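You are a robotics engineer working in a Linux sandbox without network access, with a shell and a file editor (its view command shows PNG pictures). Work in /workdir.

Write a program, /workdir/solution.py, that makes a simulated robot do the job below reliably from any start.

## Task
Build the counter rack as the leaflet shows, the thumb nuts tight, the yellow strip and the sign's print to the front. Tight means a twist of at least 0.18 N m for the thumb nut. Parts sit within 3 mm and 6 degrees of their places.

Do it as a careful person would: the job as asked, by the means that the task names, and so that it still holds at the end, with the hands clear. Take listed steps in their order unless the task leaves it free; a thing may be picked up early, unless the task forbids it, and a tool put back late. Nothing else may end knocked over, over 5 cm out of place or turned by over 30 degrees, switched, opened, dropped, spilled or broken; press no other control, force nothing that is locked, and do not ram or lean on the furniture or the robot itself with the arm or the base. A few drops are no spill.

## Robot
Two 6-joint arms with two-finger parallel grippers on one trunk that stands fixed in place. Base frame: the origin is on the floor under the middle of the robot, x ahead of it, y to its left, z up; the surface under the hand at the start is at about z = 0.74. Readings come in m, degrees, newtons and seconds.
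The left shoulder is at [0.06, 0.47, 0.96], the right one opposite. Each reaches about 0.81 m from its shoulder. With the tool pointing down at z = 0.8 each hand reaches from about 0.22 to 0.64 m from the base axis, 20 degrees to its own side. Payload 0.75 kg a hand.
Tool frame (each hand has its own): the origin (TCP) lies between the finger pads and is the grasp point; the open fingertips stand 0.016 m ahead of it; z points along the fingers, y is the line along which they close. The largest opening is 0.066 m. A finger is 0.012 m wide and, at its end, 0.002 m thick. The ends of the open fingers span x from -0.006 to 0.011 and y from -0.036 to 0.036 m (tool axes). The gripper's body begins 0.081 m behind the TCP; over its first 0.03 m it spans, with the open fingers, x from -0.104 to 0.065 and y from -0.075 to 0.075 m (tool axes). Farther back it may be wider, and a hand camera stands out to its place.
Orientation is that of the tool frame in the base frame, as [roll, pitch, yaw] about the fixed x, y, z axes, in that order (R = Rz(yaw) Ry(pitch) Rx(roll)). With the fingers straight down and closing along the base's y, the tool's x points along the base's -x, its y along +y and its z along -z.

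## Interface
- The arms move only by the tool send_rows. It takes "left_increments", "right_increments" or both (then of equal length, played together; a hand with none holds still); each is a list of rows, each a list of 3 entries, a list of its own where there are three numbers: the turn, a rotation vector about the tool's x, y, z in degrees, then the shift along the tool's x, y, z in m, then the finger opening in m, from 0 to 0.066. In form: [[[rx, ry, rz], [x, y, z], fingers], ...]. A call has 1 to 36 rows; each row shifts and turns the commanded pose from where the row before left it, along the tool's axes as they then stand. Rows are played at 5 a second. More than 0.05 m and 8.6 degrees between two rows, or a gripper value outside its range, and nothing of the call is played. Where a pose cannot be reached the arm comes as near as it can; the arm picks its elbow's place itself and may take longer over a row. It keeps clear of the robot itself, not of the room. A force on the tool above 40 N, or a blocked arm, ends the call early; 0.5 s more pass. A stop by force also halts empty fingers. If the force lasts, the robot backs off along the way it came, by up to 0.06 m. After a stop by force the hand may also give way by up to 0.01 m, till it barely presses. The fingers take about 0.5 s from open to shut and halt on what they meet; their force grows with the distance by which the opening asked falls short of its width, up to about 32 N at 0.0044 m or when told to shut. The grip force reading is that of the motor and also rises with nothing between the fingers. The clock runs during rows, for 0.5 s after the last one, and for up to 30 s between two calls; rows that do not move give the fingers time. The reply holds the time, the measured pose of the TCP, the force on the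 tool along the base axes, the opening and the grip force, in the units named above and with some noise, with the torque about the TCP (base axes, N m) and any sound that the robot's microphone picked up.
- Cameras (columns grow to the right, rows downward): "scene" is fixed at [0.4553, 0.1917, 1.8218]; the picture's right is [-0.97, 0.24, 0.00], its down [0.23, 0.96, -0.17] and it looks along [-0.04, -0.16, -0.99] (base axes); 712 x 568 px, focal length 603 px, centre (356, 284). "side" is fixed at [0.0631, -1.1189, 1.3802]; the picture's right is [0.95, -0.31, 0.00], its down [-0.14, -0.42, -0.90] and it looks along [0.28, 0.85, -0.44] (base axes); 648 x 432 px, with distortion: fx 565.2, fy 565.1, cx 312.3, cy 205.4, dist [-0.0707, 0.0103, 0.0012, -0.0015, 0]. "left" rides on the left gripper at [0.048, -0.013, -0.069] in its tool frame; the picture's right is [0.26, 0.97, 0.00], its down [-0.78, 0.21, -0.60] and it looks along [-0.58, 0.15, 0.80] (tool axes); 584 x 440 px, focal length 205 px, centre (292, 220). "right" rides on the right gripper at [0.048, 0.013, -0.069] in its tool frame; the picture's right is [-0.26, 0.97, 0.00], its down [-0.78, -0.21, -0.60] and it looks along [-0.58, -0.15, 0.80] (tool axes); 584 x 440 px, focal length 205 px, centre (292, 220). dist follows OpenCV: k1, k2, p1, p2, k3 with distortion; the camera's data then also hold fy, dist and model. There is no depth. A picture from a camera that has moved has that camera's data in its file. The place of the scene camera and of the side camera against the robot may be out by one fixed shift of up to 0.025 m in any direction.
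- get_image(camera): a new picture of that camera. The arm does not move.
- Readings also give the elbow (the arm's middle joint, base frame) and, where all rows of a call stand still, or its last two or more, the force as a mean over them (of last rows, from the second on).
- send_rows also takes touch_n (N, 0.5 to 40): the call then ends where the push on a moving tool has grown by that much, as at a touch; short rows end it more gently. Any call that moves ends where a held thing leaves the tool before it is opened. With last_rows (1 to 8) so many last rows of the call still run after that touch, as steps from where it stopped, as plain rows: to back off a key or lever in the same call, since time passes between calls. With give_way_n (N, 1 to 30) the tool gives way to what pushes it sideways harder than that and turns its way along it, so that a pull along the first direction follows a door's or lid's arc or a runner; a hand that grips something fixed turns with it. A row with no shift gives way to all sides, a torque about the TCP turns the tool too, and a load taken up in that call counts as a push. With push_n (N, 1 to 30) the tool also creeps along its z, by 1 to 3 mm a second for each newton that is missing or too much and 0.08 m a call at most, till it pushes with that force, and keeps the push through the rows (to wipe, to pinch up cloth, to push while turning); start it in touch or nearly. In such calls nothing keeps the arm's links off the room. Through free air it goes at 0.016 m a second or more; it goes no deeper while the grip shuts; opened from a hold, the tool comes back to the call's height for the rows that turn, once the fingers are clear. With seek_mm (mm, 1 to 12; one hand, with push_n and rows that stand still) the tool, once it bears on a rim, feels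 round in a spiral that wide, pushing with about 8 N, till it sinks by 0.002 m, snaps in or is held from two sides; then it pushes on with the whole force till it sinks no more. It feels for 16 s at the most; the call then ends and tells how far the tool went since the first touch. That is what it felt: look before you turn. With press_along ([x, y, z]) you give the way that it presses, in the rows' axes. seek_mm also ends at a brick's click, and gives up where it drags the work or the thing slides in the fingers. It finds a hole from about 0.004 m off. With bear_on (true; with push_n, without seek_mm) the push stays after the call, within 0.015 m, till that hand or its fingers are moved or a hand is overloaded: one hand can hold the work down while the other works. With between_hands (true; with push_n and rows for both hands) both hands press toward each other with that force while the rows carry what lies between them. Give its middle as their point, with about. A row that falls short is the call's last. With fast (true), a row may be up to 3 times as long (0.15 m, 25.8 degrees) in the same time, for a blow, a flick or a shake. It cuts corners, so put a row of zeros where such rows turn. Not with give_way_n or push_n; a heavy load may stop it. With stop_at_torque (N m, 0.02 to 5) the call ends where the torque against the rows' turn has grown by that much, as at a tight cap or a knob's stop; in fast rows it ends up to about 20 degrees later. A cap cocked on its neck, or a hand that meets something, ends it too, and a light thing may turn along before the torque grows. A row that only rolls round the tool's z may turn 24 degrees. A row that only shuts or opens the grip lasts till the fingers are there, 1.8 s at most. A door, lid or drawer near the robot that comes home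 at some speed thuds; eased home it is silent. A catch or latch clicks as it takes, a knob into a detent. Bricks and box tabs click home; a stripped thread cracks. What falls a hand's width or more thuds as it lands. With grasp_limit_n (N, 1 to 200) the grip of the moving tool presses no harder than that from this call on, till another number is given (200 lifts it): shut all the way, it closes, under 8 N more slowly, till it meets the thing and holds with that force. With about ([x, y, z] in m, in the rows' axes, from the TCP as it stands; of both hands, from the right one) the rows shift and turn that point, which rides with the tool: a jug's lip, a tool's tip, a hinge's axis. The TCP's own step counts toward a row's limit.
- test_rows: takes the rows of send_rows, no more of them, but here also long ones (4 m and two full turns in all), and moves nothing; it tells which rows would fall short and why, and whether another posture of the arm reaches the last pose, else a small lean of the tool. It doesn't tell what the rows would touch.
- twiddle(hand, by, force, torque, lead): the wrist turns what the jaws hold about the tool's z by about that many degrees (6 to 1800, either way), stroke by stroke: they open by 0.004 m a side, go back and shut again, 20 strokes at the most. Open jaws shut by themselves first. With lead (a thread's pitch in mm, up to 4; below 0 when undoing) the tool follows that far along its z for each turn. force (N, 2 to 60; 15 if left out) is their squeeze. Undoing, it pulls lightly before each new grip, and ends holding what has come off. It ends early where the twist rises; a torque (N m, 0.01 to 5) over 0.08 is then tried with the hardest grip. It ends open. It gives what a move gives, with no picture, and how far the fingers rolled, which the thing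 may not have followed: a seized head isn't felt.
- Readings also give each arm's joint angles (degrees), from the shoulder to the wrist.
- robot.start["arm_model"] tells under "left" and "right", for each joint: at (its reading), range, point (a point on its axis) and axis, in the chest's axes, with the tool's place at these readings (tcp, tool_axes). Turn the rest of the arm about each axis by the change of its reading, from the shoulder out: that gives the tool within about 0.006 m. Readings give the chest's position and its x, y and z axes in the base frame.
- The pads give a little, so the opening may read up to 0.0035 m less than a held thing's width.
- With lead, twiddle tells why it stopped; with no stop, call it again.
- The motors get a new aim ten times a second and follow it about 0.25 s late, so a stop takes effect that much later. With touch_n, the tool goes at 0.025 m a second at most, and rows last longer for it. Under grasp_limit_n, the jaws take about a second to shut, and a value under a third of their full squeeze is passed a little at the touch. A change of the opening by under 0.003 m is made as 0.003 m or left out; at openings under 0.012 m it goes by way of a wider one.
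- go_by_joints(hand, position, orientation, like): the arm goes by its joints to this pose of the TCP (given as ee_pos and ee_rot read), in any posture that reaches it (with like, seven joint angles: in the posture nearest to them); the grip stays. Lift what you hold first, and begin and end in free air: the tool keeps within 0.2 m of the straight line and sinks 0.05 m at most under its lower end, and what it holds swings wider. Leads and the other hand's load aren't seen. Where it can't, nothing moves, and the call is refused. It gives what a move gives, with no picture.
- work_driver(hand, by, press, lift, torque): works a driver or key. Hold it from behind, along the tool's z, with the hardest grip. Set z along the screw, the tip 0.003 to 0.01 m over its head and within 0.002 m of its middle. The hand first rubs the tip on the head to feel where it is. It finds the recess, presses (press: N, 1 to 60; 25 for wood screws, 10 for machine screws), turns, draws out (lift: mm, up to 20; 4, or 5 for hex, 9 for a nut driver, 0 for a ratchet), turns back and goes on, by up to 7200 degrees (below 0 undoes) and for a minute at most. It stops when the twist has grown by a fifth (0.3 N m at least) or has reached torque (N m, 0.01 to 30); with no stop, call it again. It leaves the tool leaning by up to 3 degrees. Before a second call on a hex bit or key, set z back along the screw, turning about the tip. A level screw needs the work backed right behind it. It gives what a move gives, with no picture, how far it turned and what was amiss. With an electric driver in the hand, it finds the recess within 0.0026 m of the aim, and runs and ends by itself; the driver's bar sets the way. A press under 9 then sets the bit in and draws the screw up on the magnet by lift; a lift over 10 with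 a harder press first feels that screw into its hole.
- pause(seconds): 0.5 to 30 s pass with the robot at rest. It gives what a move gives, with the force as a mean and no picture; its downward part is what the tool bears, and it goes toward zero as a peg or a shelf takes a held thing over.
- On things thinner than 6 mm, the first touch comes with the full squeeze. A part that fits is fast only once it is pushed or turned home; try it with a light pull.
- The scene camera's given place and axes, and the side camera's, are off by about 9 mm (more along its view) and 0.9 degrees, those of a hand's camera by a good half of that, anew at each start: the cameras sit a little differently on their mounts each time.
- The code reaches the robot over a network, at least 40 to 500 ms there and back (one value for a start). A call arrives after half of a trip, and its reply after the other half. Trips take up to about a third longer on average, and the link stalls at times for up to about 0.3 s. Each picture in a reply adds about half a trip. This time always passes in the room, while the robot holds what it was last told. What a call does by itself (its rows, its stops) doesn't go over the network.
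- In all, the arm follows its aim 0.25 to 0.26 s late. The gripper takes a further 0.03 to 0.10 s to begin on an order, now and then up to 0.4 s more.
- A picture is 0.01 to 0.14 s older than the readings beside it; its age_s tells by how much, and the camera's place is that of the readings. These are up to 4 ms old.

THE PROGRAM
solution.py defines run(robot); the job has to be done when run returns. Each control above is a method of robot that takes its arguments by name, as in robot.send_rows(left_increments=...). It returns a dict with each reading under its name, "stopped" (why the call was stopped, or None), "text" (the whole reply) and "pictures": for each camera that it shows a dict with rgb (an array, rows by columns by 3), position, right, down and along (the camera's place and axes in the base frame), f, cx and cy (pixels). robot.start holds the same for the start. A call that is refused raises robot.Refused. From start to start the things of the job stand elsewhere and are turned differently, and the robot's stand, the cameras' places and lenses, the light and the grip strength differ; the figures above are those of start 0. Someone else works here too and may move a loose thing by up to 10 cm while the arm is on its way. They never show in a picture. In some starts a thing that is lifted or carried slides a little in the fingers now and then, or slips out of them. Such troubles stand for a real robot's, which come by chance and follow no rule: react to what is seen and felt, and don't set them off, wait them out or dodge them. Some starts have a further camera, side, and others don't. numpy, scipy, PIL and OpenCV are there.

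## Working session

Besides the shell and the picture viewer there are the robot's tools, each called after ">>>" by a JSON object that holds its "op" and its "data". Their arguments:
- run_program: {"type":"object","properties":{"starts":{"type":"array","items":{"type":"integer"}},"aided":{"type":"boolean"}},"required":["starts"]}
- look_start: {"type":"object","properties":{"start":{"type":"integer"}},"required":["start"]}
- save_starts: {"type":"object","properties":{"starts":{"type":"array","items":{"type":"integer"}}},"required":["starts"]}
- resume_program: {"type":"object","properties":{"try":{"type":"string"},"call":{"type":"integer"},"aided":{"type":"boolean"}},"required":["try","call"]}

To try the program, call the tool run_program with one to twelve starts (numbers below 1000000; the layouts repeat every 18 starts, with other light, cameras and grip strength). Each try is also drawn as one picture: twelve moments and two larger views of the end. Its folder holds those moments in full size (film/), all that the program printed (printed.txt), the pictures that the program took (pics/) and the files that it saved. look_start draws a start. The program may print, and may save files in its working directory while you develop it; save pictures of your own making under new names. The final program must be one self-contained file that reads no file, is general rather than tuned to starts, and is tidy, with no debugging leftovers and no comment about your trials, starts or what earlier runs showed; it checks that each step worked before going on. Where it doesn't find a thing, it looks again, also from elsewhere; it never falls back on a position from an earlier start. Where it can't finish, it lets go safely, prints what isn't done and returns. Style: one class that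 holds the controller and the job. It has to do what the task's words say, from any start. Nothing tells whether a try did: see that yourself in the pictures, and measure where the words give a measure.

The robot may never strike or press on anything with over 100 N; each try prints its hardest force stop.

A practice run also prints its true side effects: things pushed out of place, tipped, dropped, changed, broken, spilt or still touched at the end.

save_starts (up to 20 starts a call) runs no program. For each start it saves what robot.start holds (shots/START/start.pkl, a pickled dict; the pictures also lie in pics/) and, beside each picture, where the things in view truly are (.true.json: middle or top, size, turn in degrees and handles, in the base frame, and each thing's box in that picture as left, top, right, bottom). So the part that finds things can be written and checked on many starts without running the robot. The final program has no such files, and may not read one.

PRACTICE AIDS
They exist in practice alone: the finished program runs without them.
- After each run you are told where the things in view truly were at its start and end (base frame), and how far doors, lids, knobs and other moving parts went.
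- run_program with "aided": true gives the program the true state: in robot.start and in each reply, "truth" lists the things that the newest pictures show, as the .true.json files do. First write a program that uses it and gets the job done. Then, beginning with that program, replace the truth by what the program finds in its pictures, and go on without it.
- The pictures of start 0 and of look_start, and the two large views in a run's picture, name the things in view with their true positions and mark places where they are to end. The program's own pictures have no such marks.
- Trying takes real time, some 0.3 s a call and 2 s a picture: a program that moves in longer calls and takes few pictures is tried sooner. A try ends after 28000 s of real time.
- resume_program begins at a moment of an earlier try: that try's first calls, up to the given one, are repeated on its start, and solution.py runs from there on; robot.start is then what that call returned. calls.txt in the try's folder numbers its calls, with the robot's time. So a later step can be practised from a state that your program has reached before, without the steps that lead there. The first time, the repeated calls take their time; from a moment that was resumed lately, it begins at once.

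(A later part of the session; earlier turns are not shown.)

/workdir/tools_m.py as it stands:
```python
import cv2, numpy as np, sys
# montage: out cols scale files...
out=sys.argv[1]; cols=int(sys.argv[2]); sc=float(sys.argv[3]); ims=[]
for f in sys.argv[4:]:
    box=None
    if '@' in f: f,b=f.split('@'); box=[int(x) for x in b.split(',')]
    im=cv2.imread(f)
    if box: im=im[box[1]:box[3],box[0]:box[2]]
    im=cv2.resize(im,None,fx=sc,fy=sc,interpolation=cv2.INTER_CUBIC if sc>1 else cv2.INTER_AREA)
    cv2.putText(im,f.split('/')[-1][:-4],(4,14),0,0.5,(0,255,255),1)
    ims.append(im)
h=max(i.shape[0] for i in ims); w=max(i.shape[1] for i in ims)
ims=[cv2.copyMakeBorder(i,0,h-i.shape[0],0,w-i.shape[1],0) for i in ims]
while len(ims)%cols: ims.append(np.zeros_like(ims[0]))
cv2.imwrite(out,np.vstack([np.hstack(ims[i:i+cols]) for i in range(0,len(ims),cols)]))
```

>>> {"op": "run_program", "data": {"starts": [36,20,29,35,46,40,42,26,39,41,45,48], "aided": true}}

```text
start 36: the program ran to its end; ended at 868 s after 327 calls; force stops 0; side effects: none; picture: runs/034_start36/film.png
truly, at the start (base frame, m): rack base middle [0.438, 0.03, 0.759], turned -90.0 degrees; top pan middle [0.345, 0.331, 0.751], turned 97.0 degrees; rack post middle [0.483, -0.171, 0.819], turned -90.0 degrees; rack post middle [0.483, -0.227, 0.819], turned -90.0 degrees; rack post middle [0.483, -0.283, 0.819], turned -90.0 degrees; rack post middle [0.483, -0.339, 0.819], turned -90.0 degrees; wire guard middle [0.502, 0.315, 0.779], turned -97.0 degrees; price sign middle [0.554, 0.308, 0.787], turned -97.0 degrees; thumb nut middle [0.377, -0.127, 0.757], turned -148.0 degrees; thumb nut middle [0.398, -0.227, 0.765], turned 90.0 degrees; thumb nut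 middle [0.398, -0.283, 0.765], turned 90.0 degrees; thumb nut middle [0.359, -0.423, 0.755], turned 85.0 degrees; post board middle [0.438, -0.255, 0.752], turned -90.0 degrees; sign board middle [0.526, 0.312, 0.757], turned -97.0 degrees; counter rack leaflet middle [0.748, 0.03, 0.873], turned -90.0 degrees
truly, at the end (base frame, m): rack base middle [0.402, 0.018, 0.759], turned -95.0 degrees; top pan middle [0.345, 0.331, 0.751], turned 97.0 degrees; rack post middle [0.458, 0.109, 0.825], turned 41.0 degrees; rack post middle [0.362, 0.117, 0.825], turned -4.0 degrees; rack post middle [0.443, -0.08, 0.825], turned -94.0 degrees; rack post middle [0.347, -0.073, 0.825], turned -44.0 degrees; wire guard middle [0.335, 0.023, 0.785], turned -95.0 degrees; price sign middle [0.554, 0.308, 0.787], turned -97.0 degrees; thumb nut middle [0.433, -0.581, 0.755], turned 164.0 degrees; thumb nut middle [0.398, -0.227, 0.765], turned 90.0 degrees; thumb nut middle [0.397, -0.283, 0.765], turned 90.0 degrees; thumb nut middle [0.48, -0.451, 0.755], turned -134.0 degrees
the top pan: there is no grip for the pan
the top pan: there is no grip for the pan
the top pan: there is no grip for the pan
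the top pan: there is no grip for the pan
the top pan: there is no grip for the pan
Not done: the top pan, nut 1, nut 2, nut 3, nut 4, the sign
real 1242 cpu 170 calls 327

start 20: the program ran to its end; ended at 742 s after 346 calls; force stops 1, the hardest at 40 N; side effects: none; picture: runs/034_start20/film.png
truly, at the start (base frame, m): rack base middle [0.468, 0.025, 0.759], turned 90.0 degrees; top pan middle [0.458, 0.314, 0.751], turned -104.0 degrees; rack post middle [0.582, -0.176, 0.819], turned -90.0 degrees; rack post middle [0.582, -0.232, 0.819], turned -90.0 degrees; rack post middle [0.582, -0.287, 0.819], turned -90.0 degrees; rack post middle [0.581, -0.343, 0.819], turned -90.0 degrees; wire guard middle [0.619, 0.36, 0.779], turned -94.0 degrees; price sign middle [0.672, 0.356, 0.787], turned -94.0 degrees; thumb nut middle [0.515, -0.172, 0.765], turned 161.0 degrees; thumb nut middle [0.497, -0.231, 0.765], turned 90.0 degrees; thumb nut middle [0.504, -0.28, 0.765], turned -108.0 degrees; thumb nut middle [0.503, -0.358, 0.765], turned -37.0 degrees
truly, at the end (base frame, m): rack base middle [0.411, 0.008, 0.759], turned -90.0 degrees; top pan middle [0.395, 0.327, 0.751], turned -120.0 degrees; rack post middle [0.459, 0.103, 0.825], turned 16.0 degrees; rack post middle [0.363, 0.103, 0.825], turned -91.0 degrees; rack post middle [0.458, -0.087, 0.825], turned -104.0 degrees; rack post middle [0.363, -0.087, 0.825], turned -14.0 degrees; wire guard middle [0.343, 0.008, 0.785], turned -90.0 degrees; price sign middle [0.672, 0.357, 0.787], turned -94.0 degrees; thumb nut middle [0.448, -0.573, 0.755], turned -34.0 degrees; thumb nut middle [0.497, -0.231, 0.765], turned 90.0 degrees; thumb nut middle [0.504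, -0.28, 0.765], turned -108.0 degrees; thumb nut middle [0.503, -0.358, 0.765], turned -37.0 degrees
truly, parts that move: order box front bottom flap turns from 90 (shut) to 0 (open) degrees: 0 at the start, 0 to 0 on the way, 0 at the end
the base: stopped in row 5 (left hand): the force on the tool passed its limit at 40 N (the readings are from after the stop); the commanded pose is now the measured one
the top pan: the pan can't be brought to its place as it is held
the top pan: the pan can't be brought to its place as it is held
the top pan: the pan can't be brought to its place as it is held
the top pan: the pan can't be brought to its place as it is held
the top pan: the pan can't be brought to its place as it is held
Not done: the top pan, nut 1, nut 2, nut 3, nut 4, the sign
real 1128 cpu 129 calls 346

start 29: the program ran to its end; ended at 282 s after 114 calls; force stops 0; side effects: cr nut1 is still touched; picture: runs/034_start29/film.png
truly, at the start (base frame, m): rack base middle [0.427, 0.042, 0.759], turned -81.0 degrees; top pan middle [0.43, 0.382, 0.751], turned -90.0 degrees; rack post middle [0.533, -0.171, 0.819], turned -90.0 degrees; rack post middle [0.533, -0.227, 0.819], turned -90.0 degrees; rack post middle [0.533, -0.283, 0.819], turned -90.0 degrees; rack post middle [0.533, -0.339, 0.819], turned -90.0 degrees; wire guard middle [0.569, 0.359, 0.779], turned -86.0 degrees; price sign middle [0.622, 0.363, 0.787], turned -86.0 degrees; thumb nut middle [0.465, -0.094, 0.755], turned -103.0 degrees; thumb nut middle [0.456, -0.203, 0.765], turned -153.0 degrees; thumb nut middle [0.446, -0.271, 0.765], turned -99.0 degrees; thumb nut middle [0.45, -0.352, 0.765], turned 78.0 degrees; post board middle [0.488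, -0.255, 0.752], turned -90.0 degrees; sign board middle [0.594, 0.361, 0.757], turned -86.0 degrees
truly, at the end (base frame, m): rack base middle [0.427, 0.042, 0.759], turned -81.0 degrees; top pan middle [0.43, 0.382, 0.751], turned -90.0 degrees; rack post middle [0.533, -0.171, 0.819], turned -90.0 degrees; rack post middle [0.533, -0.227, 0.819], turned -90.0 degrees; rack post middle [0.533, -0.283, 0.819], turned -90.0 degrees; rack post middle [0.533, -0.339, 0.819], turned -90.0 degrees; wire guard middle [0.569, 0.359, 0.779], turned -86.0 degrees; price sign middle [0.622, 0.363, 0.787], turned -86.0 degrees; thumb nut middle [0.307, -0.663, 1.035], turned -73.0 degrees; thumb nut middle [0.456, -0.203, 0.765], turned -153.0 degrees; thumb nut middle [0.446, -0.271, 0.765], turned -99.0 degrees; thumb nut middle [0.45, -0.352, 0.765], turned 78.0 degrees
sorting the nuts: the right arm fell short on its way
sorting the nuts: there is no room to put the nut down
sorting the nuts: there is no room to put the nut down
sorting the nuts: there is no room to put the nut down
sorting the nuts: there is no room to put the nut down
clearing the hands: there is no room to put the nut down
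clearing the hands: there is no room to put the nut down
clearing the hands: there is no room to put the nut down
clearing the hands: there is no room to put the nut down
clearing the hands: there is no room to put the nut down
Not done: sorting the nuts, the base, the guard, post 1, post 2, post 3, post 4, the top pan, nut 1, nut 2, nut 3, nut 4, the sign
real 475 cpu 89 calls 114

start 35: the program ran to its end; ended at 2185 s after 797 calls; force stops 0; side effects: none; picture: runs/034_start35/film.png
truly, at the start (base frame, m): rack base middle [0.488, 0.03, 0.759], turned -90.0 degrees; top pan middle [0.416, 0.344, 0.751], turned -88.0 degrees; rack post middle [0.523, -0.179, 0.819], turned -91.0 degrees; rack post middle [0.523, -0.235, 0.819], turned -91.0 degrees; rack post middle [0.522, -0.291, 0.819], turned -91.0 degrees; rack post middle [0.522, -0.347, 0.819], turned -91.0 degrees; wire guard middle [0.581, 0.381, 0.779], turned -111.0 degrees; price sign middle [0.631, 0.361, 0.787], turned -111.0 degrees; thumb nut middle [0.427, -0.185, 0.765], turned -128.0 degrees; thumb nut middle [0.438, -0.234, 0.765], turned 89.0 degrees; thumb nut middle [0.437, -0.29, 0.765], turned 89.0 degrees; thumb nut middle [0.437, -0.346, 0.765], turned 89.0 degrees; post board middle [0.478, -0.262, 0.752], turned -91.0 degrees; sign board middle [0.605, 0.372, 0.757], turned -111.0 degrees
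truly, at the end (base frame, m): rack base middle [0.399, 0.006, 0.759], turned -90.0 degrees; top pan middle [0.399, 0.005, 0.892], turned -89.0 degrees; rack post middle [0.445, 0.102, 0.825], turned 12.0 degrees; rack post middle [0.35, 0.101, 0.825], turned -126.0 degrees; rack post middle [0.447, -0.088, 0.825], turned -111.0 degrees; rack post middle [0.351, -0.089, 0.825], turned -66.0 degrees; wire guard middle [0.331, 0.006, 0.785], turned -90.0 degrees; price sign middle [0.471, 0.006, 0.921], turned -89.0 degrees; thumb nut middle [0.351, -0.089, 0.899], turned -154.0 degrees; thumb nut middle [0.445, 0.102, 0.899], turned 99.0 degrees; thumb nut middle [0.35, 0.101, 0.899], turned -81.0 degrees; thumb nut middle [0.447, -0.088, 0.899], turned 83.0 degrees
nut 1: the nut isn't where it was
nut 3: the nut doesn't slip onto the stud
The rack is built.
real 3535 cpu 179 calls 797

start 46: the program ran to its end; ended at 496 s after 185 calls; force stops 0; side effects: none; picture: runs/034_start46/film.png
truly, at the start (base frame, m): rack base middle [0.538, 0.08, 0.759], turned -90.0 degrees; top pan middle [0.454, 0.426, 0.751], turned -85.0 degrees; rack post middle [0.583, -0.121, 0.819], turned -90.0 degrees; rack post middle [0.583, -0.177, 0.819], turned -90.0 degrees; rack post middle [0.583, -0.233, 0.819], turned -90.0 degrees; rack post middle [0.583, -0.289, 0.819], turned -90.0 degrees; wire guard middle [0.605, 0.385, 0.779], turned -91.0 degrees; price sign middle [0.658, 0.384, 0.787], turned -91.0 degrees; thumb nut middle [0.509, -0.125, 0.765], turned -80.0 degrees; thumb nut middle [0.498, -0.177, 0.765], turned 90.0 degrees; thumb nut middle [0.498, -0.233, 0.765], turned 90.0 degrees; thumb nut middle [0.498, -0.289, 0.765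], turned 90.0 degrees; sign board middle [0.63, 0.384, 0.757], turned -91.0 degrees
truly, at the end (base frame, m): rack base middle [0.398, 0.047, 0.759], turned -91.0 degrees; top pan middle [0.454, 0.426, 0.751], turned -85.0 degrees; rack post middle [0.583, -0.121, 0.819], turned -90.0 degrees; rack post middle [0.583, -0.177, 0.819], turned -90.0 degrees; rack post middle [0.583, -0.233, 0.819], turned -90.0 degrees; rack post middle [0.583, -0.289, 0.819], turned -90.0 degrees; wire guard middle [0.57, 0.391, 0.753], turned -89.0 degrees; price sign middle [0.658, 0.383, 0.787], turned -91.0 degrees; thumb nut middle [0.427, -0.389, 0.755], turned 115.0 degrees; thumb nut middle [0.536, -0.202, 0.765], turned 91.0 degrees; thumb nut middle [0.498, -0.233, 0.765], turned 90.0 degrees; thumb nut middle [0.498, -0.289, 0.765], turned 90.0 degrees
the guard: the fingers don't hold the guard
the guard: the guard isn't where it was
the guard: the guard isn't where it was
the guard: the guard isn't where it was
the guard: the guard isn't where it was
Not done: the guard, post 1, post 2, post 3, post 4, the top pan, nut 1, nut 2, nut 3, nut 4, the sign
real 696 cpu 89 calls 185

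start 40: the program ran to its end; ended at 1540 s after 650 calls; force stops 0; side effects: none; picture: runs/034_start40/film.png
truly, at the start (base frame, m): rack base middle [0.355, 0.111, 0.759], turned -88.0 degrees; top pan middle [0.331, 0.383, 0.751], turned -93.0 degrees; rack post middle [0.433, -0.121, 0.819], turned -90.0 degrees; rack post middle [0.433, -0.177, 0.819], turned -90.0 degrees; rack post middle [0.433, -0.233, 0.819], turned -90.0 degrees; rack post middle [0.433, -0.289, 0.819], turned -90.0 degrees; wire guard middle [0.488, 0.435, 0.779], turned -100.0 degrees; price sign middle [0.54, 0.425, 0.787], turned -100.0 degrees; thumb nut middle [0.357, -0.111, 0.765], turned 81.0 degrees; thumb nut middle [0.365, -0.184, 0.765], turned 111.0 degrees; thumb nut middle [0.348, -0.233, 0.765], turned 90.0 degrees; thumb nut middle [0.348, -0.289, 0.765], turned 90.0 degrees; post board middle [0.388, -0.205, 0.752], turned -90.0 degrees; sign board middle [0.512, 0.43, 0.757], turned -100.0 degrees; counter rack leaflet middle [0.698, 0.08, 0.873], turned -90.0 degrees
truly, at the end (base frame, m): rack base middle [0.321, 0.081, 0.759], turned -88.0 degrees; top pan middle [0.323, 0.082, 0.892], turned -88.0 degrees; rack post middle [0.366, 0.177, 0.825], turned 44.0 degrees; rack post middle [0.271, 0.174, 0.825], turned 28.0 degrees; rack post middle [0.372, -0.012, 0.825], turned -151.0 degrees; rack post middle [0.276, -0.015, 0.825], turned -91.0 degrees; wire guard middle [0.253, 0.079, 0.785], turned -88.0 degrees; price sign middle [0.391, 0.083, 0.921], turned -88.0 degrees; thumb nut middle [0.276, -0.015, 0.899], turned -2.0 degrees; thumb nut middle [0.366, 0.177, 0.899], turned 99.0 degrees; thumb nut middle [0.272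, 0.174, 0.899], turned 3.0 degrees; thumb nut middle [0.372, -0.012, 0.899], turned 74.0 degrees; sign board middle [0.514, 0.43, 0.757], turned -101.0 degrees
The rack is built.
real 2584 cpu 160 calls 650

start 42: the program ran to its end; ended at 1587 s after 643 calls; force stops 0; side effects: none; picture: runs/034_start42/film.png
truly, at the start (base frame, m): rack base middle [0.404, 0.092, 0.759], turned -91.0 degrees; top pan middle [0.359, 0.409, 0.751], turned -79.0 degrees; rack post middle [0.472, -0.122, 0.819], turned -87.0 degrees; rack post middle [0.476, -0.177, 0.819], turned -87.0 degrees; rack post middle [0.479, -0.233, 0.819], turned -87.0 degrees; rack post middle [0.482, -0.289, 0.819], turned -87.0 degrees; wire guard middle [0.522, 0.411, 0.779], turned -87.0 degrees; price sign middle [0.575, 0.414, 0.787], turned -87.0 degrees; thumb nut middle [0.388, -0.126, 0.765], turned 93.0 degrees; thumb nut middle [0.391, -0.182, 0.765], turned 93.0 degrees; thumb nut middle [0.394, -0.238, 0.765], turned 93.0 degrees; thumb nut middle [0.417, -0.31, 0.765], turned -112.0 degrees; post board middle [0.432, -0.208, 0.752], turned -87.0 degrees; sign board middle [0.547, 0.413, 0.757], turned -87.0 degrees; counter rack leaflet middle [0.748, 0.08, 0.873], turned -90.0 degrees
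truly, at the end (base frame, m): rack base middle [0.341, 0.061, 0.759], turned -94.0 degrees; top pan middle [0.341, 0.061, 0.892], turned -93.0 degrees; rack post middle [0.394, 0.153, 0.825], turned 7.0 degrees; rack post middle [0.3, 0.159, 0.825], turned -15.0 degrees; rack post middle [0.382, -0.037, 0.825], turned -104.0 degrees; rack post middle [0.287, -0.03, 0.825], turned -123.0 degrees; wire guard middle [0.273, 0.065, 0.785], turned -94.0 degrees; price sign middle [0.413, 0.057, 0.921], turned -93.0 degrees; thumb nut middle [0.287, -0.03, 0.899], turned -18.0 degrees; thumb nut middle [0.394, 0.153, 0.899], turned 160.0 degrees; thumb nut middle [0.3, 0.159, 0.899], turned 34.0 degrees; thumb nut middle [0.382, -0.037, 0.899], turned -145.0 degrees
The rack is built.
real 2658 cpu 147 calls 643

start 26: the program ran to its end; ended at 1875 s after 807 calls; force stops 2, the hardest at 40 N; side effects: none; picture: runs/034_start26/film.png
truly, at the start (base frame, m): rack base middle [0.479, 0.029, 0.759], turned 100.0 degrees; top pan middle [0.459, 0.332, 0.751], turned 77.0 degrees; rack post middle [0.583, -0.171, 0.819], turned -90.0 degrees; rack post middle [0.583, -0.227, 0.819], turned -90.0 degrees; rack post middle [0.583, -0.283, 0.819], turned -90.0 degrees; rack post middle [0.583, -0.339, 0.819], turned -90.0 degrees; wire guard middle [0.608, 0.31, 0.779], turned -90.0 degrees; price sign middle [0.661, 0.31, 0.787], turned -90.0 degrees; thumb nut middle [0.498, -0.171, 0.765], turned 90.0 degrees; thumb nut middle [0.498, -0.227, 0.765], turned 90.0 degrees; thumb nut middle [0.498, -0.283, 0.765], turned 90.0 degrees; thumb nut middle [0.498, -0.339, 0.765], turned 90.0 degrees
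truly, at the end (base frame, m): rack base middle [0.402, 0.013, 0.759], turned -89.0 degrees; top pan middle [0.402, 0.013, 0.892], turned -89.0 degrees; rack post middle [0.448, 0.109, 0.825], turned -8.0 degrees; rack post middle [0.353, 0.107, 0.825], turned -19.0 degrees; rack post middle [0.452, -0.081, 0.825], turned -84.0 degrees; rack post middle [0.355, -0.082, 0.825], turned -6.0 degrees; wire guard middle [0.334, 0.013, 0.785], turned -89.0 degrees; price sign middle [0.473, 0.014, 0.921], turned -89.0 degrees; thumb nut middle [0.355, -0.081, 0.899], turned -29.0 degrees; thumb nut middle [0.448, 0.109, 0.899], turned -169.0 degrees; thumb nut middle [0.353, 0.107, 0.899], turned -137.0 degrees; thumb nut middle [0.452, -0.081, 0.899], turned 73.0 degrees
the base: stopped in row 4 (right hand): the force on the tool passed its limit at 40 N (the readings are from after the stop); the commanded pose is now the measured one
the base: stopped in row 5 (right hand): the force on the tool passed its limit at 40 N (the readings are from after the stop); the commanded pose is now the measured one
The rack is built.
real 3119 cpu 222 calls 807

start 39: the program ran to its end; ended at 1670 s after 701 calls; force stops 1, the hardest at 40 N; side effects: none; picture: runs/034_start39/film.png
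truly, at the start (base frame, m): rack base middle [0.488, 0.03, 0.759], turned -90.0 degrees; top pan middle [0.4, 0.32, 0.751], turned 94.0 degrees; rack post middle [0.526, -0.17, 0.819], turned -92.0 degrees; rack post middle [0.524, -0.226, 0.819], turned -92.0 degrees; rack post middle [0.522, -0.282, 0.819], turned -92.0 degrees; rack post middle [0.52, -0.338, 0.819], turned -92.0 degrees; wire guard middle [0.567, 0.357, 0.779], turned -97.0 degrees; price sign middle [0.619, 0.35, 0.787], turned -97.0 degrees; thumb nut middle [0.423, -0.15, 0.765], turned 180.0 degrees; thumb nut middle [0.439, -0.223, 0.765], turned 88.0 degrees; thumb nut middle [0.437, -0.279, 0.765], turned 88.0 degrees; thumb nut middle [0.435, -0.335, 0.765], turned 88.0 degrees; post board middle [0.478, -0.253, 0.752], turned -92.0 degrees
truly, at the end (base frame, m): rack base middle [0.399, 0.017, 0.759], turned -94.0 degrees; top pan middle [0.399, 0.016, 0.892], turned -93.0 degrees; rack post middle [0.453, 0.109, 0.825], turned 10.0 degrees; rack post middle [0.359, 0.115, 0.825], turned -17.0 degrees; rack post middle [0.441, -0.082, 0.825], turned -146.0 degrees; rack post middle [0.344, -0.075, 0.825], turned -70.0 degrees; wire guard middle [0.332, 0.021, 0.785], turned -94.0 degrees; price sign middle [0.471, 0.012, 0.921], turned -93.0 degrees; thumb nut middle [0.344, -0.075, 0.899], turned 168.0 degrees; thumb nut middle [0.453, 0.109, 0.899], turned -114.0 degrees; thumb nut middle [0.359, 0.115, 0.899], turned 60.0 degrees; thumb nut middle [0.441, -0.082, 0.899], turned 89.0 degrees
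the top pan: stopped in row 5 (left hand): the force on the tool passed its limit at 40 N (the readings are from after the stop); the commanded pose is now the measured one
The rack is built.
real 2757 cpu 171 calls 701

start 41: the program ran to its end; ended at 1790 s after 686 calls; force stops 0; side effects: none; picture: runs/034_start41/film.png
truly, at the start (base frame, m): rack base middle [0.419, 0.039, 0.759], turned -113.0 degrees; top pan middle [0.402, 0.333, 0.751], turned -85.0 degrees; rack post middle [0.533, -0.171, 0.819], turned -90.0 degrees; rack post middle [0.533, -0.227, 0.819], turned -90.0 degrees; rack post middle [0.533, -0.283, 0.819], turned -90.0 degrees; rack post middle [0.533, -0.339, 0.819], turned -90.0 degrees; wire guard middle [0.553, 0.311, 0.779], turned -93.0 degrees; price sign middle [0.606, 0.308, 0.787], turned -93.0 degrees; thumb nut middle [0.463, -0.157, 0.765], turned -139.0 degrees; thumb nut middle [0.456, -0.222, 0.765], turned 175.0 degrees; thumb nut middle [0.448, -0.283, 0.765], turned 90.0 degrees; thumb nut middle [0.46, -0.366, 0.765], turned 54.0 degrees; sign board middle [0.578, 0.31, 0.757], turned -93.0 degrees
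truly, at the end (base frame, m): rack base middle [0.395, 0.02, 0.759], turned -95.0 degrees; top pan middle [0.395, 0.019, 0.892], turned -94.0 degrees; rack post middle [0.451, 0.111, 0.825], turned 10.0 degrees; rack post middle [0.356, 0.118, 0.825], turned -4.0 degrees; rack post middle [0.435, -0.078, 0.825], turned -127.0 degrees; rack post middle [0.339, -0.071, 0.825], turned -99.0 degrees; wire guard middle [0.327, 0.026, 0.785], turned -95.0 degrees; price sign middle [0.466, 0.015, 0.921], turned -94.0 degrees; thumb nut middle [0.339, -0.071, 0.899], turned 121.0 degrees; thumb nut middle [0.45, 0.111, 0.899], turned 57.0 degrees; thumb nut middle [0.356, 0.118, 0.899], turned 25.0 degrees; thumb nut middle [0.435, -0.078, 0.899], turned 48.0 degrees
the top pan: stopped in row 6 (left hand): the held thing left the tool; the commanded pose is now the measured one
the top pan: stopped in row 8 (left hand): the held thing left the tool; the commanded pose is now the measured one
The rack is built.
real 2862 cpu 162 calls 686

start 45: the program ran to its end; ended at 1559 s after 633 calls; force stops 0; side effects: none; picture: runs/034_start45/film.png
truly, at the start (base frame, m): rack base middle [0.438, 0.13, 0.759], turned -90.0 degrees; top pan middle [0.366, 0.434, 0.751], turned -90.0 degrees; rack post middle [0.48, -0.074, 0.819], turned -94.0 degrees; rack post middle [0.476, -0.13, 0.819], turned -94.0 degrees; rack post middle [0.472, -0.186, 0.819], turned -94.0 degrees; rack post middle [0.469, -0.242, 0.819], turned -94.0 degrees; wire guard middle [0.522, 0.451, 0.779], turned -77.0 degrees; price sign middle [0.574, 0.463, 0.787], turned -77.0 degrees; thumb nut middle [0.395, -0.068, 0.765], turned 86.0 degrees; thumb nut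 middle [0.391, -0.124, 0.765], turned 86.0 degrees; thumb nut middle [0.388, -0.18, 0.765], turned 86.0 degrees; thumb nut middle [0.372, -0.262, 0.765], turned 53.0 degrees; sign board middle [0.547, 0.457, 0.757], turned -77.0 degrees; post board middle [0.429, -0.155, 0.752], turned -94.0 degrees; counter rack leaflet middle [0.748, 0.13, 0.873], turned -90.0 degrees
truly, at the end (base frame, m): rack base middle [0.304, 0.103, 0.759], turned -90.0 degrees; top pan middle [0.303, 0.102, 0.892], turned -91.0 degrees; rack post middle [0.352, 0.198, 0.825], turned -98.0 degrees; rack post middle [0.256, 0.198, 0.825], turned 10.0 degrees; rack post middle [0.351, 0.008, 0.825], turned -83.0 degrees; rack post middle [0.255, 0.008, 0.825], turned -79.0 degrees; wire guard middle [0.236, 0.103, 0.785], turned -90.0 degrees; price sign middle [0.374, 0.101, 0.921], turned -91.0 degrees; thumb nut middle [0.255, 0.008, 0.899], turned 109.0 degrees; thumb nut middle [0.352, 0.198, 0.899], turned -19.0 degrees; thumb nut middle [0.256, 0.198, 0.899], turned -120.0 degrees; thumb nut middle [0.351, 0.008, 0.899], turned 24.0 degrees
The rack is built.
real 2434 cpu 148 calls 633

start 48: the program ran to its end; ended at 1534 s after 660 calls; force stops 0; side effects: none; picture: runs/034_start48/film.png
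truly, at the start (base frame, m): rack base middle [0.488, 0.03, 0.759], turned -90.0 degrees; top pan middle [0.423, 0.391, 0.751], turned -86.0 degrees; rack post middle [0.533, -0.171, 0.819], turned -90.0 degrees; rack post middle [0.533, -0.227, 0.819], turned -90.0 degrees; rack post middle [0.533, -0.283, 0.819], turned -90.0 degrees; rack post middle [0.533, -0.339, 0.819], turned -90.0 degrees; wire guard middle [0.558, 0.31, 0.779], turned -90.0 degrees; price sign middle [0.611, 0.31, 0.787], turned -90.0 degrees; thumb nut middle [0.406, -0.144, 0.765], turned -22.0 degrees; thumb nut middle [0.447, -0.202, 0.765], turned -75.0 degrees; thumb nut middle [0.463, -0.274, 0.765], turned -175.0 degrees; thumb nut middle [0.456, -0.362, 0.765], turned 25.0 degrees; post board middle [0.488, -0.255, 0.752], turned -90.0 degrees
truly, at the end (base frame, m): rack base middle [0.395, 0.008, 0.759], turned -90.0 degrees; top pan middle [0.395, 0.008, 0.892], turned -90.0 degrees; rack post middle [0.443, 0.102, 0.825], turned 12.0 degrees; rack post middle [0.348, 0.103, 0.825], turned -123.0 degrees; rack post middle [0.442, -0.088, 0.825], turned -131.0 degrees; rack post middle [0.346, -0.086, 0.825], turned -91.0 degrees; wire guard middle [0.327, 0.008, 0.785], turned -91.0 degrees; price sign middle [0.465, 0.008, 0.921], turned -90.0 degrees; thumb nut middle [0.442, -0.088, 0.899], turned -57.0 degrees; thumb nut middle [0.346, -0.086, 0.899], turned 162.0 degrees; thumb nut middle [0.443, 0.102, 0.899], turned 72.0 degrees; thumb nut middle [0.348, 0.103, 0.899], turned -134.0 degrees
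The rack is built.
real 2448 cpu 159 calls 660
```

```bash
cd /workdir/runs; f(){ grep -v "twist\|regrip" 034_start$1/log.txt | awk -F'[][]' -v a=$2 -v b=$3 '$2>=a && $2<=b' | cut -c1-${4:-210}; }; grep -h -A1 "  held" 034*/log.txt | grep "  held" >/dev/null; for s in 36 20 35 46 40 42 26 39 41 45 48; do echo $s $(grep -A12 "PICK guard" 034_start$s/log.txt | grep -m1 "  held" | cut -c1-70) '|' $(grep -A22 "PICK pan" 034_start$s/log.txt | grep -m1 "  held" | cut -c1-70); done; grep -n "the guard\|FAULT" 034_start46/log.txt | head -3; f 46 112 130; echo; grep FAULT 034_start29/log.txt | head -1;  f 29 36 62
```

```text
36 [159] held [-2.8 0.4 0. 1.5 -0.3 -0.4] open 0.0026 [([0.502, 0.3 |
20 [149] held [ 0.3 0.3 -0.4 -0.4 0.2 -0.4] open 0.0027 [([0.62, 0.36 | [321] held [ 0.7 -1.6 0.5 -2.2 -1.8 -0.8] open 0.0144 [([0.458, 0.3
35 [99] held [-2.2 0.1 0.5 1. -1. -0.2] open 0.0038 [([0.583, 0.38 | [250] held [-0.3 0.1 1.3 -0.8 -0.8 0.5] open 0.0145 [([0.418, 0.3
46 |
40 [93] held [-1.4 -0.1 -1.2 -0.7 -0.9 -0.3] open 0.0024 [([0.49, 0.435 | [242] held [-0.6 -0. -0.3 1.8 -0.3 -0.1] open 0.0144 [([0.332, 0.3
42 [98] held [ 1.1 -0.2 0.9 -1.1 0. -0.2] open 0.0031 [([0.524, 0.41 | [259] held [-0.9 -0. 0.2 1.5 -0.3 0.1] open 0.0144 [([0.362, 0.4
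26 [181] held [-1.5 0.2 0.1 1.4 -0.1 -0.3] open 0.0027 [([0.609, 0.3 | [340] held [-1.2 -0.4 2.5 -0.6 -0.2 -0.5] open 0.0144 [([0.457, 0.3
39 [96] held [-2.1 0.4 -0.9 0.6 -0.4 -0.2] open 0.0025 [([0.568, 0.35 | [275] held [-2. -0.1 2.8 -0.4 -0.3 -0.4] open 0.0146 [([0.419, 0.4
41 [97] held [-1.3 1.2 -1.3 -0.1 -0. 0.9] open 0.002 [([0.557, 0.31, | [286] held [-0. -1.5 -0.7 -2.7 1.2 1.2] open 0.0143 [([0.401, 0.4
45 [99] held [-0.2 0. -0.3 0.4 -0. -0.1] open 0.0027 [([0.524, 0.45 | [251] held [-0.6 0.2 -1. 1.5 -0.5 -0.1] open 0.0145 [([0.367, 0.4
48 [113] held [-4.3 0. 3.8 0.3 1.9 -0.3] open 0.0032 [([0.56, 0.31 | [258] held [-0.3 -0.3 0.4 -0.3 -0. 0.5] open 0.0142 [([0.424, 0.3
41:[116] ===== the guard t 305.1 cpu 46
48:[124] FAULT the fingers don't hold the guard ['fit_guard', 'mount', 'pick', 'pick', 'check_grip']
55:[138] FAULT the guard isn't where it was ['fit_guard', 'mount', 'pick', 'pick', 'reach_for', 'pinpoint']
[113] SLID [8, 7, 0, 1] 5 True [0.406 0.054] -90
[114] SURVEY edge 0.332 leaflet [0.748 0.1  ] [('base', [1, 11, 0, 1]), ('pan', [-1, 12, 0, 0]), ('post board', [0.542, -0.194, 0.752]), ('sign board', [0.629, 0.397, 0.757]), ('nut', [7, 10, 0]), ('nut', [6, 1
[116]   fit ['left'] base 326 0.89 strain 1.2 [4.2 3.6 0.  0.3 0.  0.1] sd [0.1 0.1 0.2]
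[116]   fit ['left'] base 278 0.77 strain 1.2 [-4.2 -3.8 -0.  -0.3  0.   0.1] sd [0.1 0.2 0.2]
[116] CHECKPOINT thebase
[116] ===== the guard t 305.1 cpu 46
[118]   fit ['left'] signboard+ 203 0.68 strain 2.7 [-2.1 -3.8 -1.7 -0.1  0.9  0.3] sd [0.1 0.2 0.3]
[118]   fit ['left'] signboard+ 81 0.33 strain 2.4 [ 3.  12.7 -2.1 -0.   0.1  0.2] sd [0.1 0.5 0.5]
[118] PICK guard left cost 0.1 lean 1 0 [-8. 49. 62.  1. 69. 82.] [-57.  40.  79.   0.  62.  33.] to [0.335  0.0535 0.7557]
[120]   fit ['left'] signboard+ 196 0.76 strain 1.6 [ 1.5 -3.6  1.3 -0.1 -0.4 -0.2] sd [0.1 0.2 0.4]
[120]   fit ['left'] guard 66 0.72 strain 0.2 [-0.1 -0.   0.   0.  -0.   0. ] sd [0.3 0.5 1.5]
[122] settle left True 1 [-0.8 -1.9 -1.4] -> [-0.4 -0.  -0.7] [ 0.  -0.  -0.1]
[124] FAULT the fingers don't hold the guard ['fit_guard', 'mount', 'pick', 'pick', 'check_grip']

[86] FAULT the right arm fell short on its way ['sort_nuts', 'move_nut', 'set_down', 'travel']
[37] nut examined True [-7, 4, 1] tilt 0 [([0.456, -0.203, 0.765], -153.0, 0, [0.75, 0.781])]
[41] nut examined True [-6, 6, 0] tilt 180 [([0.465, -0.094, 0.755], -103.0, 180, [0.74, 0.771])]
[41] PICK nut right cost 0.4 lean 0 0 [ 44.  54.  59.  -0.  67. -59.] [ 29.  20. 127.  -0.  33.  -1.] to [ 0.34   -0.316   0.7705]
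[43]   fit ['right'] nut 23 0.61 strain 0.3 [-0.4  0.1  0.3  0.  -0.  -0. ] sd [0.3 0.6 1.4]
[44] settle right True 0 [-0.4 -0.2 -1.1] -> [-0.4 -0.2 -1.1] [-0.3  0.1 -0. ]
[48]   fit ['right'] nut 18 0.69 strain 0.9 [-0.6 -0.3  0.2 -0.4 -0.8 -0. ] sd [0.8 0.5 0.8]
[48]   fit ['right'] nut 16 0.62 strain 1.4 [-2.5 -0.6  3.1 -1.2  0.5 -0. ] sd [1.9 0.7 2.2]
[48]   fit ['right'] nut 20 0.74 strain 1.0 [ 0.8 -0.5  1.  -1.5 -3.  -0. ] sd [2.  0.6 2. ]
[48]   fit ['right'] nut 18 0.62 strain 1.1 [ 1.   0.  -1.9 -2.5 -1.9 -0. ] sd [2.2 0.5 2. ]
[48]   fit ['right'] nut 15 0.5 strain 2.4 [ 4.7  0.1 -5.  -2.4 -6.3 -0. ] sd [2.3 0.4 1.8]
[48]   fit ['right'] nut 8 0.24 strain 0.4 [ 0.9  0.1  0.3 -0.7 -0.8 -0. ] sd [1.7 0.5 2.5]
[48]   held [ 0.2  0.3 -1.8  0.4  0.6 -0. ] open 0.0245 [([0.465, -0.092, 0.775], -103.0, 173, [0.758, 0.793])]
[50]   fit ['right'] nut 17 0.68 strain 0.5 [-0.1 -0.1  0.  -0.5 -0.7 -0. ] sd [0.8 0.5 0.8]
[50]   fit ['right'] nut 16 0.64 strain 1.2 [-4.2 -0.2  1.4 -1.4  2.9 -0. ] sd [1.9 0.6 2.3]
[50]   fit ['right'] nut 18 0.69 strain 0.4 [ 0.4 -0.1  0.4 -0.6 -2.  -0. ] sd [1.9 0.6 1.9]
[50]   fit ['right'] nut 18 0.67 strain 1.3 [ 2.  -0.1 -2.4 -2.  -3.7 -0. ] sd [2.2 0.5 1.9]
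[50]   fit ['right'] nut 13 0.46 strain 1.9 [ 3.3  0.4 -4.4 -1.7 -3.2 -0. ] sd [2.2 0.4 2. ]
[50]   fit ['right'] nut 11 0.34 strain 2.1 [-0.6  0.7  0.4 -3.4 10.  -0. ] sd [1.4 0.4 2.6]
[59] nut examined True [-5, 5, 0] tilt 180 [([0.346, -0.319, 0.755], -176.0, 180, [0.74, 0.771])]
[59] PICK nut right cost 4.3 lean 40 50 [ 50.  33. 117. -40.  60. -31.] [ -37.   34.  129.   70.   54. -159.] to [ 0.3804 -0.5212  0.7533]
[61]   fit ['right'] nut 36 0.97 strain 0.8 [-1.7  1.8 -0.4  0.  -0.  -0. ] sd [0.3 0.3 1.4]
[62] settle right True 0 [-0.7  0.2 -1.1] -> [-0.7  0.2 -1.1] [ 0.  -0.1  0. ]
```

```bash
cd /workdir/runs; g(){ grep -v "twist\|regrip\|  fit" 034_start$1/log.txt | sed -n "/= the top pan/,/= nut 1/p" | cut -c1-${2:-200}; }; g 20 | head -8; echo; g 39 170| grep -v SURVEY; echo; g 41 170 | grep -v SURVEY
```

```text
[311] ===== the top pan t 671.9 cpu 119
[313] PICK pan left cost 2.2 lean 24 24 [-11.  46.  82. -29.  57. 110.] [-43.  50.  44. -19.  70.  52.] to [0.4059 0.0049 0.8802]
[317] settle left True 1 [-4.   0.6 -2.7] -> [1.1 0.3 0. ] [ 0.  -0.5  0.3]
[321]   held [ 0.7 -1.6  0.5 -2.2 -1.8 -0.8] open 0.0144 [([0.458, 0.315, 0.796], -104.0, 0, [0.785, 0.808])]
[321] FAULT the pan can't be brought to its place as it is held ['fit_pan', 'mount']
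[329] SURVEY edge 0.324 leaflet [0.744 0.034] [('base', [-3, -3, 0, 0]), ('pan', [0, -5, -2, 2]), ('post board', [0.534, -0.263, 0.752]), ('sign board', [0.64, 0.357, 0.757]), ('nut', [-6, -5, 1]), ('
[329] FAULT the pan can't be brought to its place as it is held ['fit_pan', 'mount']
[332] SURVEY edge 0.324 leaflet [0.744 0.036] [('base', [-3, -3, 0, 0]), ('pan', [0, -5, -2, 2]), ('post board', [0.534, -0.263, 0.752]), ('sign board', [0.64, 0.357, 0.757]), ('nut', [-6, -5, 1]), ('

[248] ===== the top pan t 499.5 cpu 82
[250] PICK pan left cost 2.1 lean 24 24 [-41.  31. 114.  20.  55.  30.] [ -41.   50.   44.  -20.   72. -124.] to [0.408  0.0138 0.881 ]
[254] settle left True 1 [ 0.1 -0.5  2. ] -> [0.8 0.1 1.9] [ 0.  -0.7  0.3]
[255] STOP send_rows stopped in row 5 (left hand): the force on the tool passed its limit at 40 N (the readings are from after the stop); the commanded pose is now the me
[255] FAULT stopped in row 5 (left hand): the force on the tool passed its limit at 40 N (the readings are from after the stop); the commanded pose is now the measured on
[267] PICK pan left cost 2.2 lean 24 24 [-26.  26. 123.  29.  47.  36.] [ -41.   50.   44.  -20.   71. -124.] to [0.4096 0.0128 0.881 ]
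[271] settle left True 1 [-2.3  0.4 -0.4] -> [ 0.8 -0.   0.4] [-0.2 -0.4 -0.1]
[275]   held [-2.  -0.1  2.8 -0.4 -0.3 -0.4] open 0.0146 [([0.419, 0.418, 0.8], 95.0, 1, [0.788, 0.812])]
[278] WATCHER True [-0.1751 -0.1627  0.2064] 40
[286] settle left True 5 [ 1.9  0.6 -3.4] -> [0.3 0.3 0. ] [ 0.1 -0.2  0.1]
[288] miss pan [-1.   1.8 16.2  0.5 -0.2  0.1] TRUE (array([  0.9,   2.1, 169. ]), 'tilt', 1, 'yaw', 0, [0.896, 0.921])
[291] settle left True 2 [-1.1  0.7 -0.4] -> [-0.   0.2  0.1] [ 0.1 -0.2 -0.2]
[293] miss pan [ 0.1 -0.8 18.4 -0.  -0.  -0.2] TRUE (array([  1.1,  -0.9, 171. ]), 'tilt', 0, 'yaw', 0, [0.899, 0.922])
[299] settle left True 5 [-1.9  0.2 -1.3] -> [-0.2  0.7 -1.9] [0.2 0.1 0.1]
[301] miss pan [-0.4  0.  15.3 -0.   0.5  0.2] TRUE (array([  0.,   0., 168.]), 'tilt', 0, 'yaw', 0, [0.896, 0.92])
[305] LOWER 4 of 4 16.4 F [8.7, -7.7, 6.1]
[307] miss pan [ 2.4  0.4 -0.5 -0.1  0.4 -0.2] TRUE (array([  4. ,   0.3, 152. ]), 'tilt', 0, 'yaw', 0, [0.881, 0.903])
[311] miss pan [ 1.   0.1 -0.6 -0.   0.2 -0.1] TRUE (array([  2. ,   0.1, 152. ]), 'tilt', 0, 'yaw', 0, [0.881, 0.903])
[311] CHECKPOINT thetoppan
[311] ===== nut 1 t 650.5 cpu 123

[244] ===== the top pan t 580.3 cpu 95
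[246] PICK pan left cost 1.8 lean 17 16 [ -9.  35. 103. -25.  41. -86.] [ -44.   51.   41.  -12.   78. -129.] to [0.397  0.0221 0.8807]
[249] settle left True 0 [-0.8  0.4 -1. ] -> [-0.8  0.4 -1. ] [ 0.   0.3 -0.1]
[252] STOP send_rows stopped in row 6 (left hand): the held thing left the tool; the commanded pose is now the measured one
[252] FAULT stopped in row 6 (left hand): the held thing left the tool; the commanded pose is now the measured one ['fit_pan', 'mount', 'pick', 'pick', 'rise', 'move', 'f
[264] PICK pan left cost 2.3 lean 25 24 [ -6.  35. 105. -38.  42. 108.] [-42.  48.  49. -20.  69.  57.] to [0.3998 0.02   0.881 ]
[267] settle left True 0 [-0.3  0.5 -1. ] -> [-0.3  0.5 -1. ] [ 0.2 -0.3 -0.1]
[270] STOP send_rows stopped in row 8 (left hand): the held thing left the tool; the commanded pose is now the measured one
[270] FAULT stopped in row 8 (left hand): the held thing left the tool; the commanded pose is now the measured one ['fit_pan', 'mount', 'pick', 'pick', 'rise', 'move', 'f
[279] PICK pan left cost 2.3 lean 25 24 [  3.  35. 105. -36.  46. 115.] [-42.  48.  49. -20.  69.  57.] to [0.3998 0.02   0.881 ]
[282] settle left True 0 [-0.4  0.2 -0.1] -> [-0.4  0.2 -0.1] [ 0.3 -0.  -0. ]
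[286]   held [-0.  -1.5 -0.7 -2.7  1.2  1.2] open 0.0143 [([0.401, 0.402, 0.795], -89.0, 1, [0.782, 0.808])]
[289] WATCHER True [-0.1685 -0.1612  0.1974] 39
[296] settle left True 4 [ 0.9  1.  -2.1] -> [ 0.8 -0.6  0. ] [-0.1 -0.3  0.1]
[298] miss pan [ 0.5  0.1 17.7  0.2  0.3  0.1] TRUE (array([ -1. ,  -0.1, 167. ]), 'tilt', 0, 'yaw', 0, [0.895, 0.918])
[302] LOWER 4 of 4 15.4 F [11.4, -7.2, 8.5]
[304] miss pan [ 3.6 -0.5  3.3 -0.   0.5 -0. ] TRUE (array([  2. ,   0.2, 153. ]), 'tilt', 1, 'yaw', 0, [0.881, 0.905])
[308] miss pan [1.1 0.5 0.3 0.2 0.5 0.3] TRUE (array([  2. ,   0.2, 152. ]), 'tilt', 0, 'yaw', 0, [0.881, 0.903])
[308] CHECKPOINT thetoppan
[308] ===== nut 1 t 735.2 cpu 124
```

```bash
cd /workdir/tmp; cat > tr.py <<'E'
# tr.py RUN hand name a b : readings and the truth of one kind of thing
import sys,pickle,numpy as np
run,hand,name,a,b=sys.argv[1:6]; C=pickle.load(open(f'/workdir/runs/{run}/calls.pkl','rb'))
for n,call,kw,r in C:
    if int(a)<=n<=int(b):
        T=[(t['centre'],t['yaw'],t['tilt']) for t in r.get('truth') or [] if name in t['name']]
        if call=='get_image': print(n,'img',kw['camera'],T)
        elif hand+'_increments' in kw: print(n,len(kw[hand+'_increments']),r[hand+'_ee_pos'],r[hand+'_ee_rot'],'F',r[hand+'_wrist_force'],r[hand+'_opening'],r[hand+'_gripper_force'],(r.get('stopped') or '')[28:60],r.get('heard') or '')
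E
python3 tr.py 034_start46 left guard 120 131; echo; python3 tr.py 034_start39 left pan 250 262; echo; python3 tr.py 034_start41 left pan 246 275; python3 ../tools_m.py a.png 3 0.75 ../runs/034_start39/v252_pan.jpg ../runs/034_start41/v248_pan.jpg ../runs/034_start41/v286_pan.jpg
```

```text
120 img left [([0.605, 0.385, 0.779], -91.0, 0)]
121 7 [0.6042, 0.3767, 0.8109] [177.5, -1.0, 88.2] F [3.5, -1.6, 4.1] 0.0238 0.0  
122 10 [0.6047, 0.3785, 0.8116] [177.4, -1.2, 88.1] F [4.8, 0.0, 3.1] 0.0238 0.1  
123 5 [0.6043, 0.3783, 0.7987] [177.4, -1.2, 88.1] F [3.4, 0.3, 3.8] 0.0238 0.1  
124 2 [0.6046, 0.3782, 0.7984] [177.3, -1.2, 88.0] F [4.9, -0.6, 6.9] 0.0014 26.8  
125 3 [0.6043, 0.3785, 0.7996] [177.4, -1.3, 88.2] F [-2.7, 0.2, -0.8] 0.0014 26.5  
126 2 [0.6058, 0.3785, 0.7996] [176.9, -1.4, 87.9] F [11.0, -2.2, -0.1] 0.0133 0.1  
127 7 [0.607, 0.3787, 0.8516] [176.8, -1.3, 88.1] F [-1.0, -0.2, -5.1] 0.0133 0.0  
129 15 [0.3139, 0.6641, 1.0479] [177.7, 1.2, 179.0] F [7.9, 4.7, 1.4] 0.0133 0.0  
130 img scene [([0.57, 0.391, 0.753], -89.0, 89)]

250 img left [([0.4, 0.32, 0.751], 94.0, 0)]
251 15 [0.3373, 0.3129, 0.845] [-179.1, -27.1, 92.2] F [-5.3, 5.2, 1.0] 0.0341 0.0  
252 img left [([0.4, 0.32, 0.751], 94.0, 0)]
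253 8 [0.3369, 0.3133, 0.7779] [-179.7, -27.2, 92.1] F [-2.8, 0.2, 12.4] 0.0335 0.0  
254 10 [0.3377, 0.3138, 0.7778] [179.5, -27.5, 92.8] F [-1.0, 1.4, 12.6] 0.0338 0.0  
255 5 [0.338, 0.3134, 0.7774] [179.0, -27.8, 93.8] F [-0.6, -2.3, 6.4] 0.0332 0.0 : the force on the tool passed i 
256 3 [0.338, 0.3133, 0.7776] [179.0, -27.8, 93.7] F [-1.7, -1.5, 4.2] 0.0332 0.2  
257 2 [0.3382, 0.3135, 0.7776] [179.0, -27.7, 93.4] F [-0.1, -0.7, -0.7] 0.0453 0.1  
258 7 [0.3385, 0.3142, 0.8267] [179.0, -27.9, 93.6] F [-0.3, 1.3, -7.1] 0.0453 0.1  

246 img left [([0.402, 0.333, 0.751], -85.0, 0)]
247 20 [0.4791, 0.3454, 0.8328] [-179.7, -15.7, -88.2] F [-9.9, 1.3, 0.8] 0.0339 0.0  
248 img left [([0.402, 0.333, 0.751], -85.0, 0)]
249 8 [0.4706, 0.3439, 0.7654] [-179.6, -15.4, -88.0] F [1.6, 0.3, 3.6] 0.0339 0.0  
250 5 [0.4716, 0.3435, 0.7591] [-179.1, -15.5, -88.1] F [-4.8, 3.2, 13.3] 0.0344 0.9  
251 2 [0.4719, 0.343, 0.759] [-179.1, -15.6, -87.8] F [-7.1, 2.9, 14.7] 0.0143 26.4  
252 8 [0.475, 0.3424, 0.8049] [-178.6, -15.4, -88.3] F [-4.7, 0.1, 0.7] 0.0 20.4 : the held thing left the tool;  
253 3 [0.4752, 0.3424, 0.805] [-178.6, -15.4, -88.3] F [-3.6, 1.0, 0.2] 0.0 20.5  
254 2 [0.4753, 0.3423, 0.8051] [-178.5, -15.5, -88.4] F [-1.4, -0.6, 1.0] 0.012 0.1  
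255 7 [0.4751, 0.3427, 0.8537] [-178.8, -15.4, -88.3] F [-0.4, -0.1, -6.3] 0.012 0.1  
260 15 [0.2974, 0.6597, 1.0446] [180.0, -1.0, 176.3] F [7.1, 4.4, 0.6] 0.012 0.1  
262 img scene [([0.399, 0.335, 0.751], -86.0, 0)]
263 14 [0.3374, 0.3601, 0.8774] [177.5, 31.3, 153.7] F [7.7, -2.2, -2.2] 0.0661 0.1  
264 img left [([0.399, 0.335, 0.751], -86.0, 0)]
265 13 [0.4766, 0.3424, 0.8345] [179.0, 23.5, 90.9] F [-9.4, 0.0, 1.7] 0.0339 0.1  
266 img left [([0.399, 0.335, 0.751], -86.0, 0)]
267 8 [0.4714, 0.3393, 0.7676] [179.1, 23.3, 90.7] F [2.6, 1.4, 3.9] 0.0342 0.4  
268 5 [0.4726, 0.338, 0.7612] [179.1, 23.6, 90.9] F [-10.8, 4.1, 14.8] 0.0347 2.4  
269 2 [0.4747, 0.3374, 0.7611] [178.8, 23.8, 91.3] F [-7.9, 2.5, 13.8] 0.0146 25.5  
270 9 [0.4753, 0.3372, 0.8079] [178.7, 23.5, 90.2] F [-1.6, -0.8, -0.1] 0.0 20.6 : the held thing left the tool;  
271 3 [0.4754, 0.3373, 0.8079] [178.7, 23.5, 90.2] F [-2.4, 0.4, -0.2] 0.0 19.9  
272 2 [0.4755, 0.3372, 0.808] [178.6, 23.5, 90.1] F [-2.1, -0.5, 0.4] 0.012 0.1  
273 7 [0.4764, 0.3371, 0.8559] [178.7, 23.5, 90.1] F [-0.3, -0.9, -6.2] 0.012 0.2  
```

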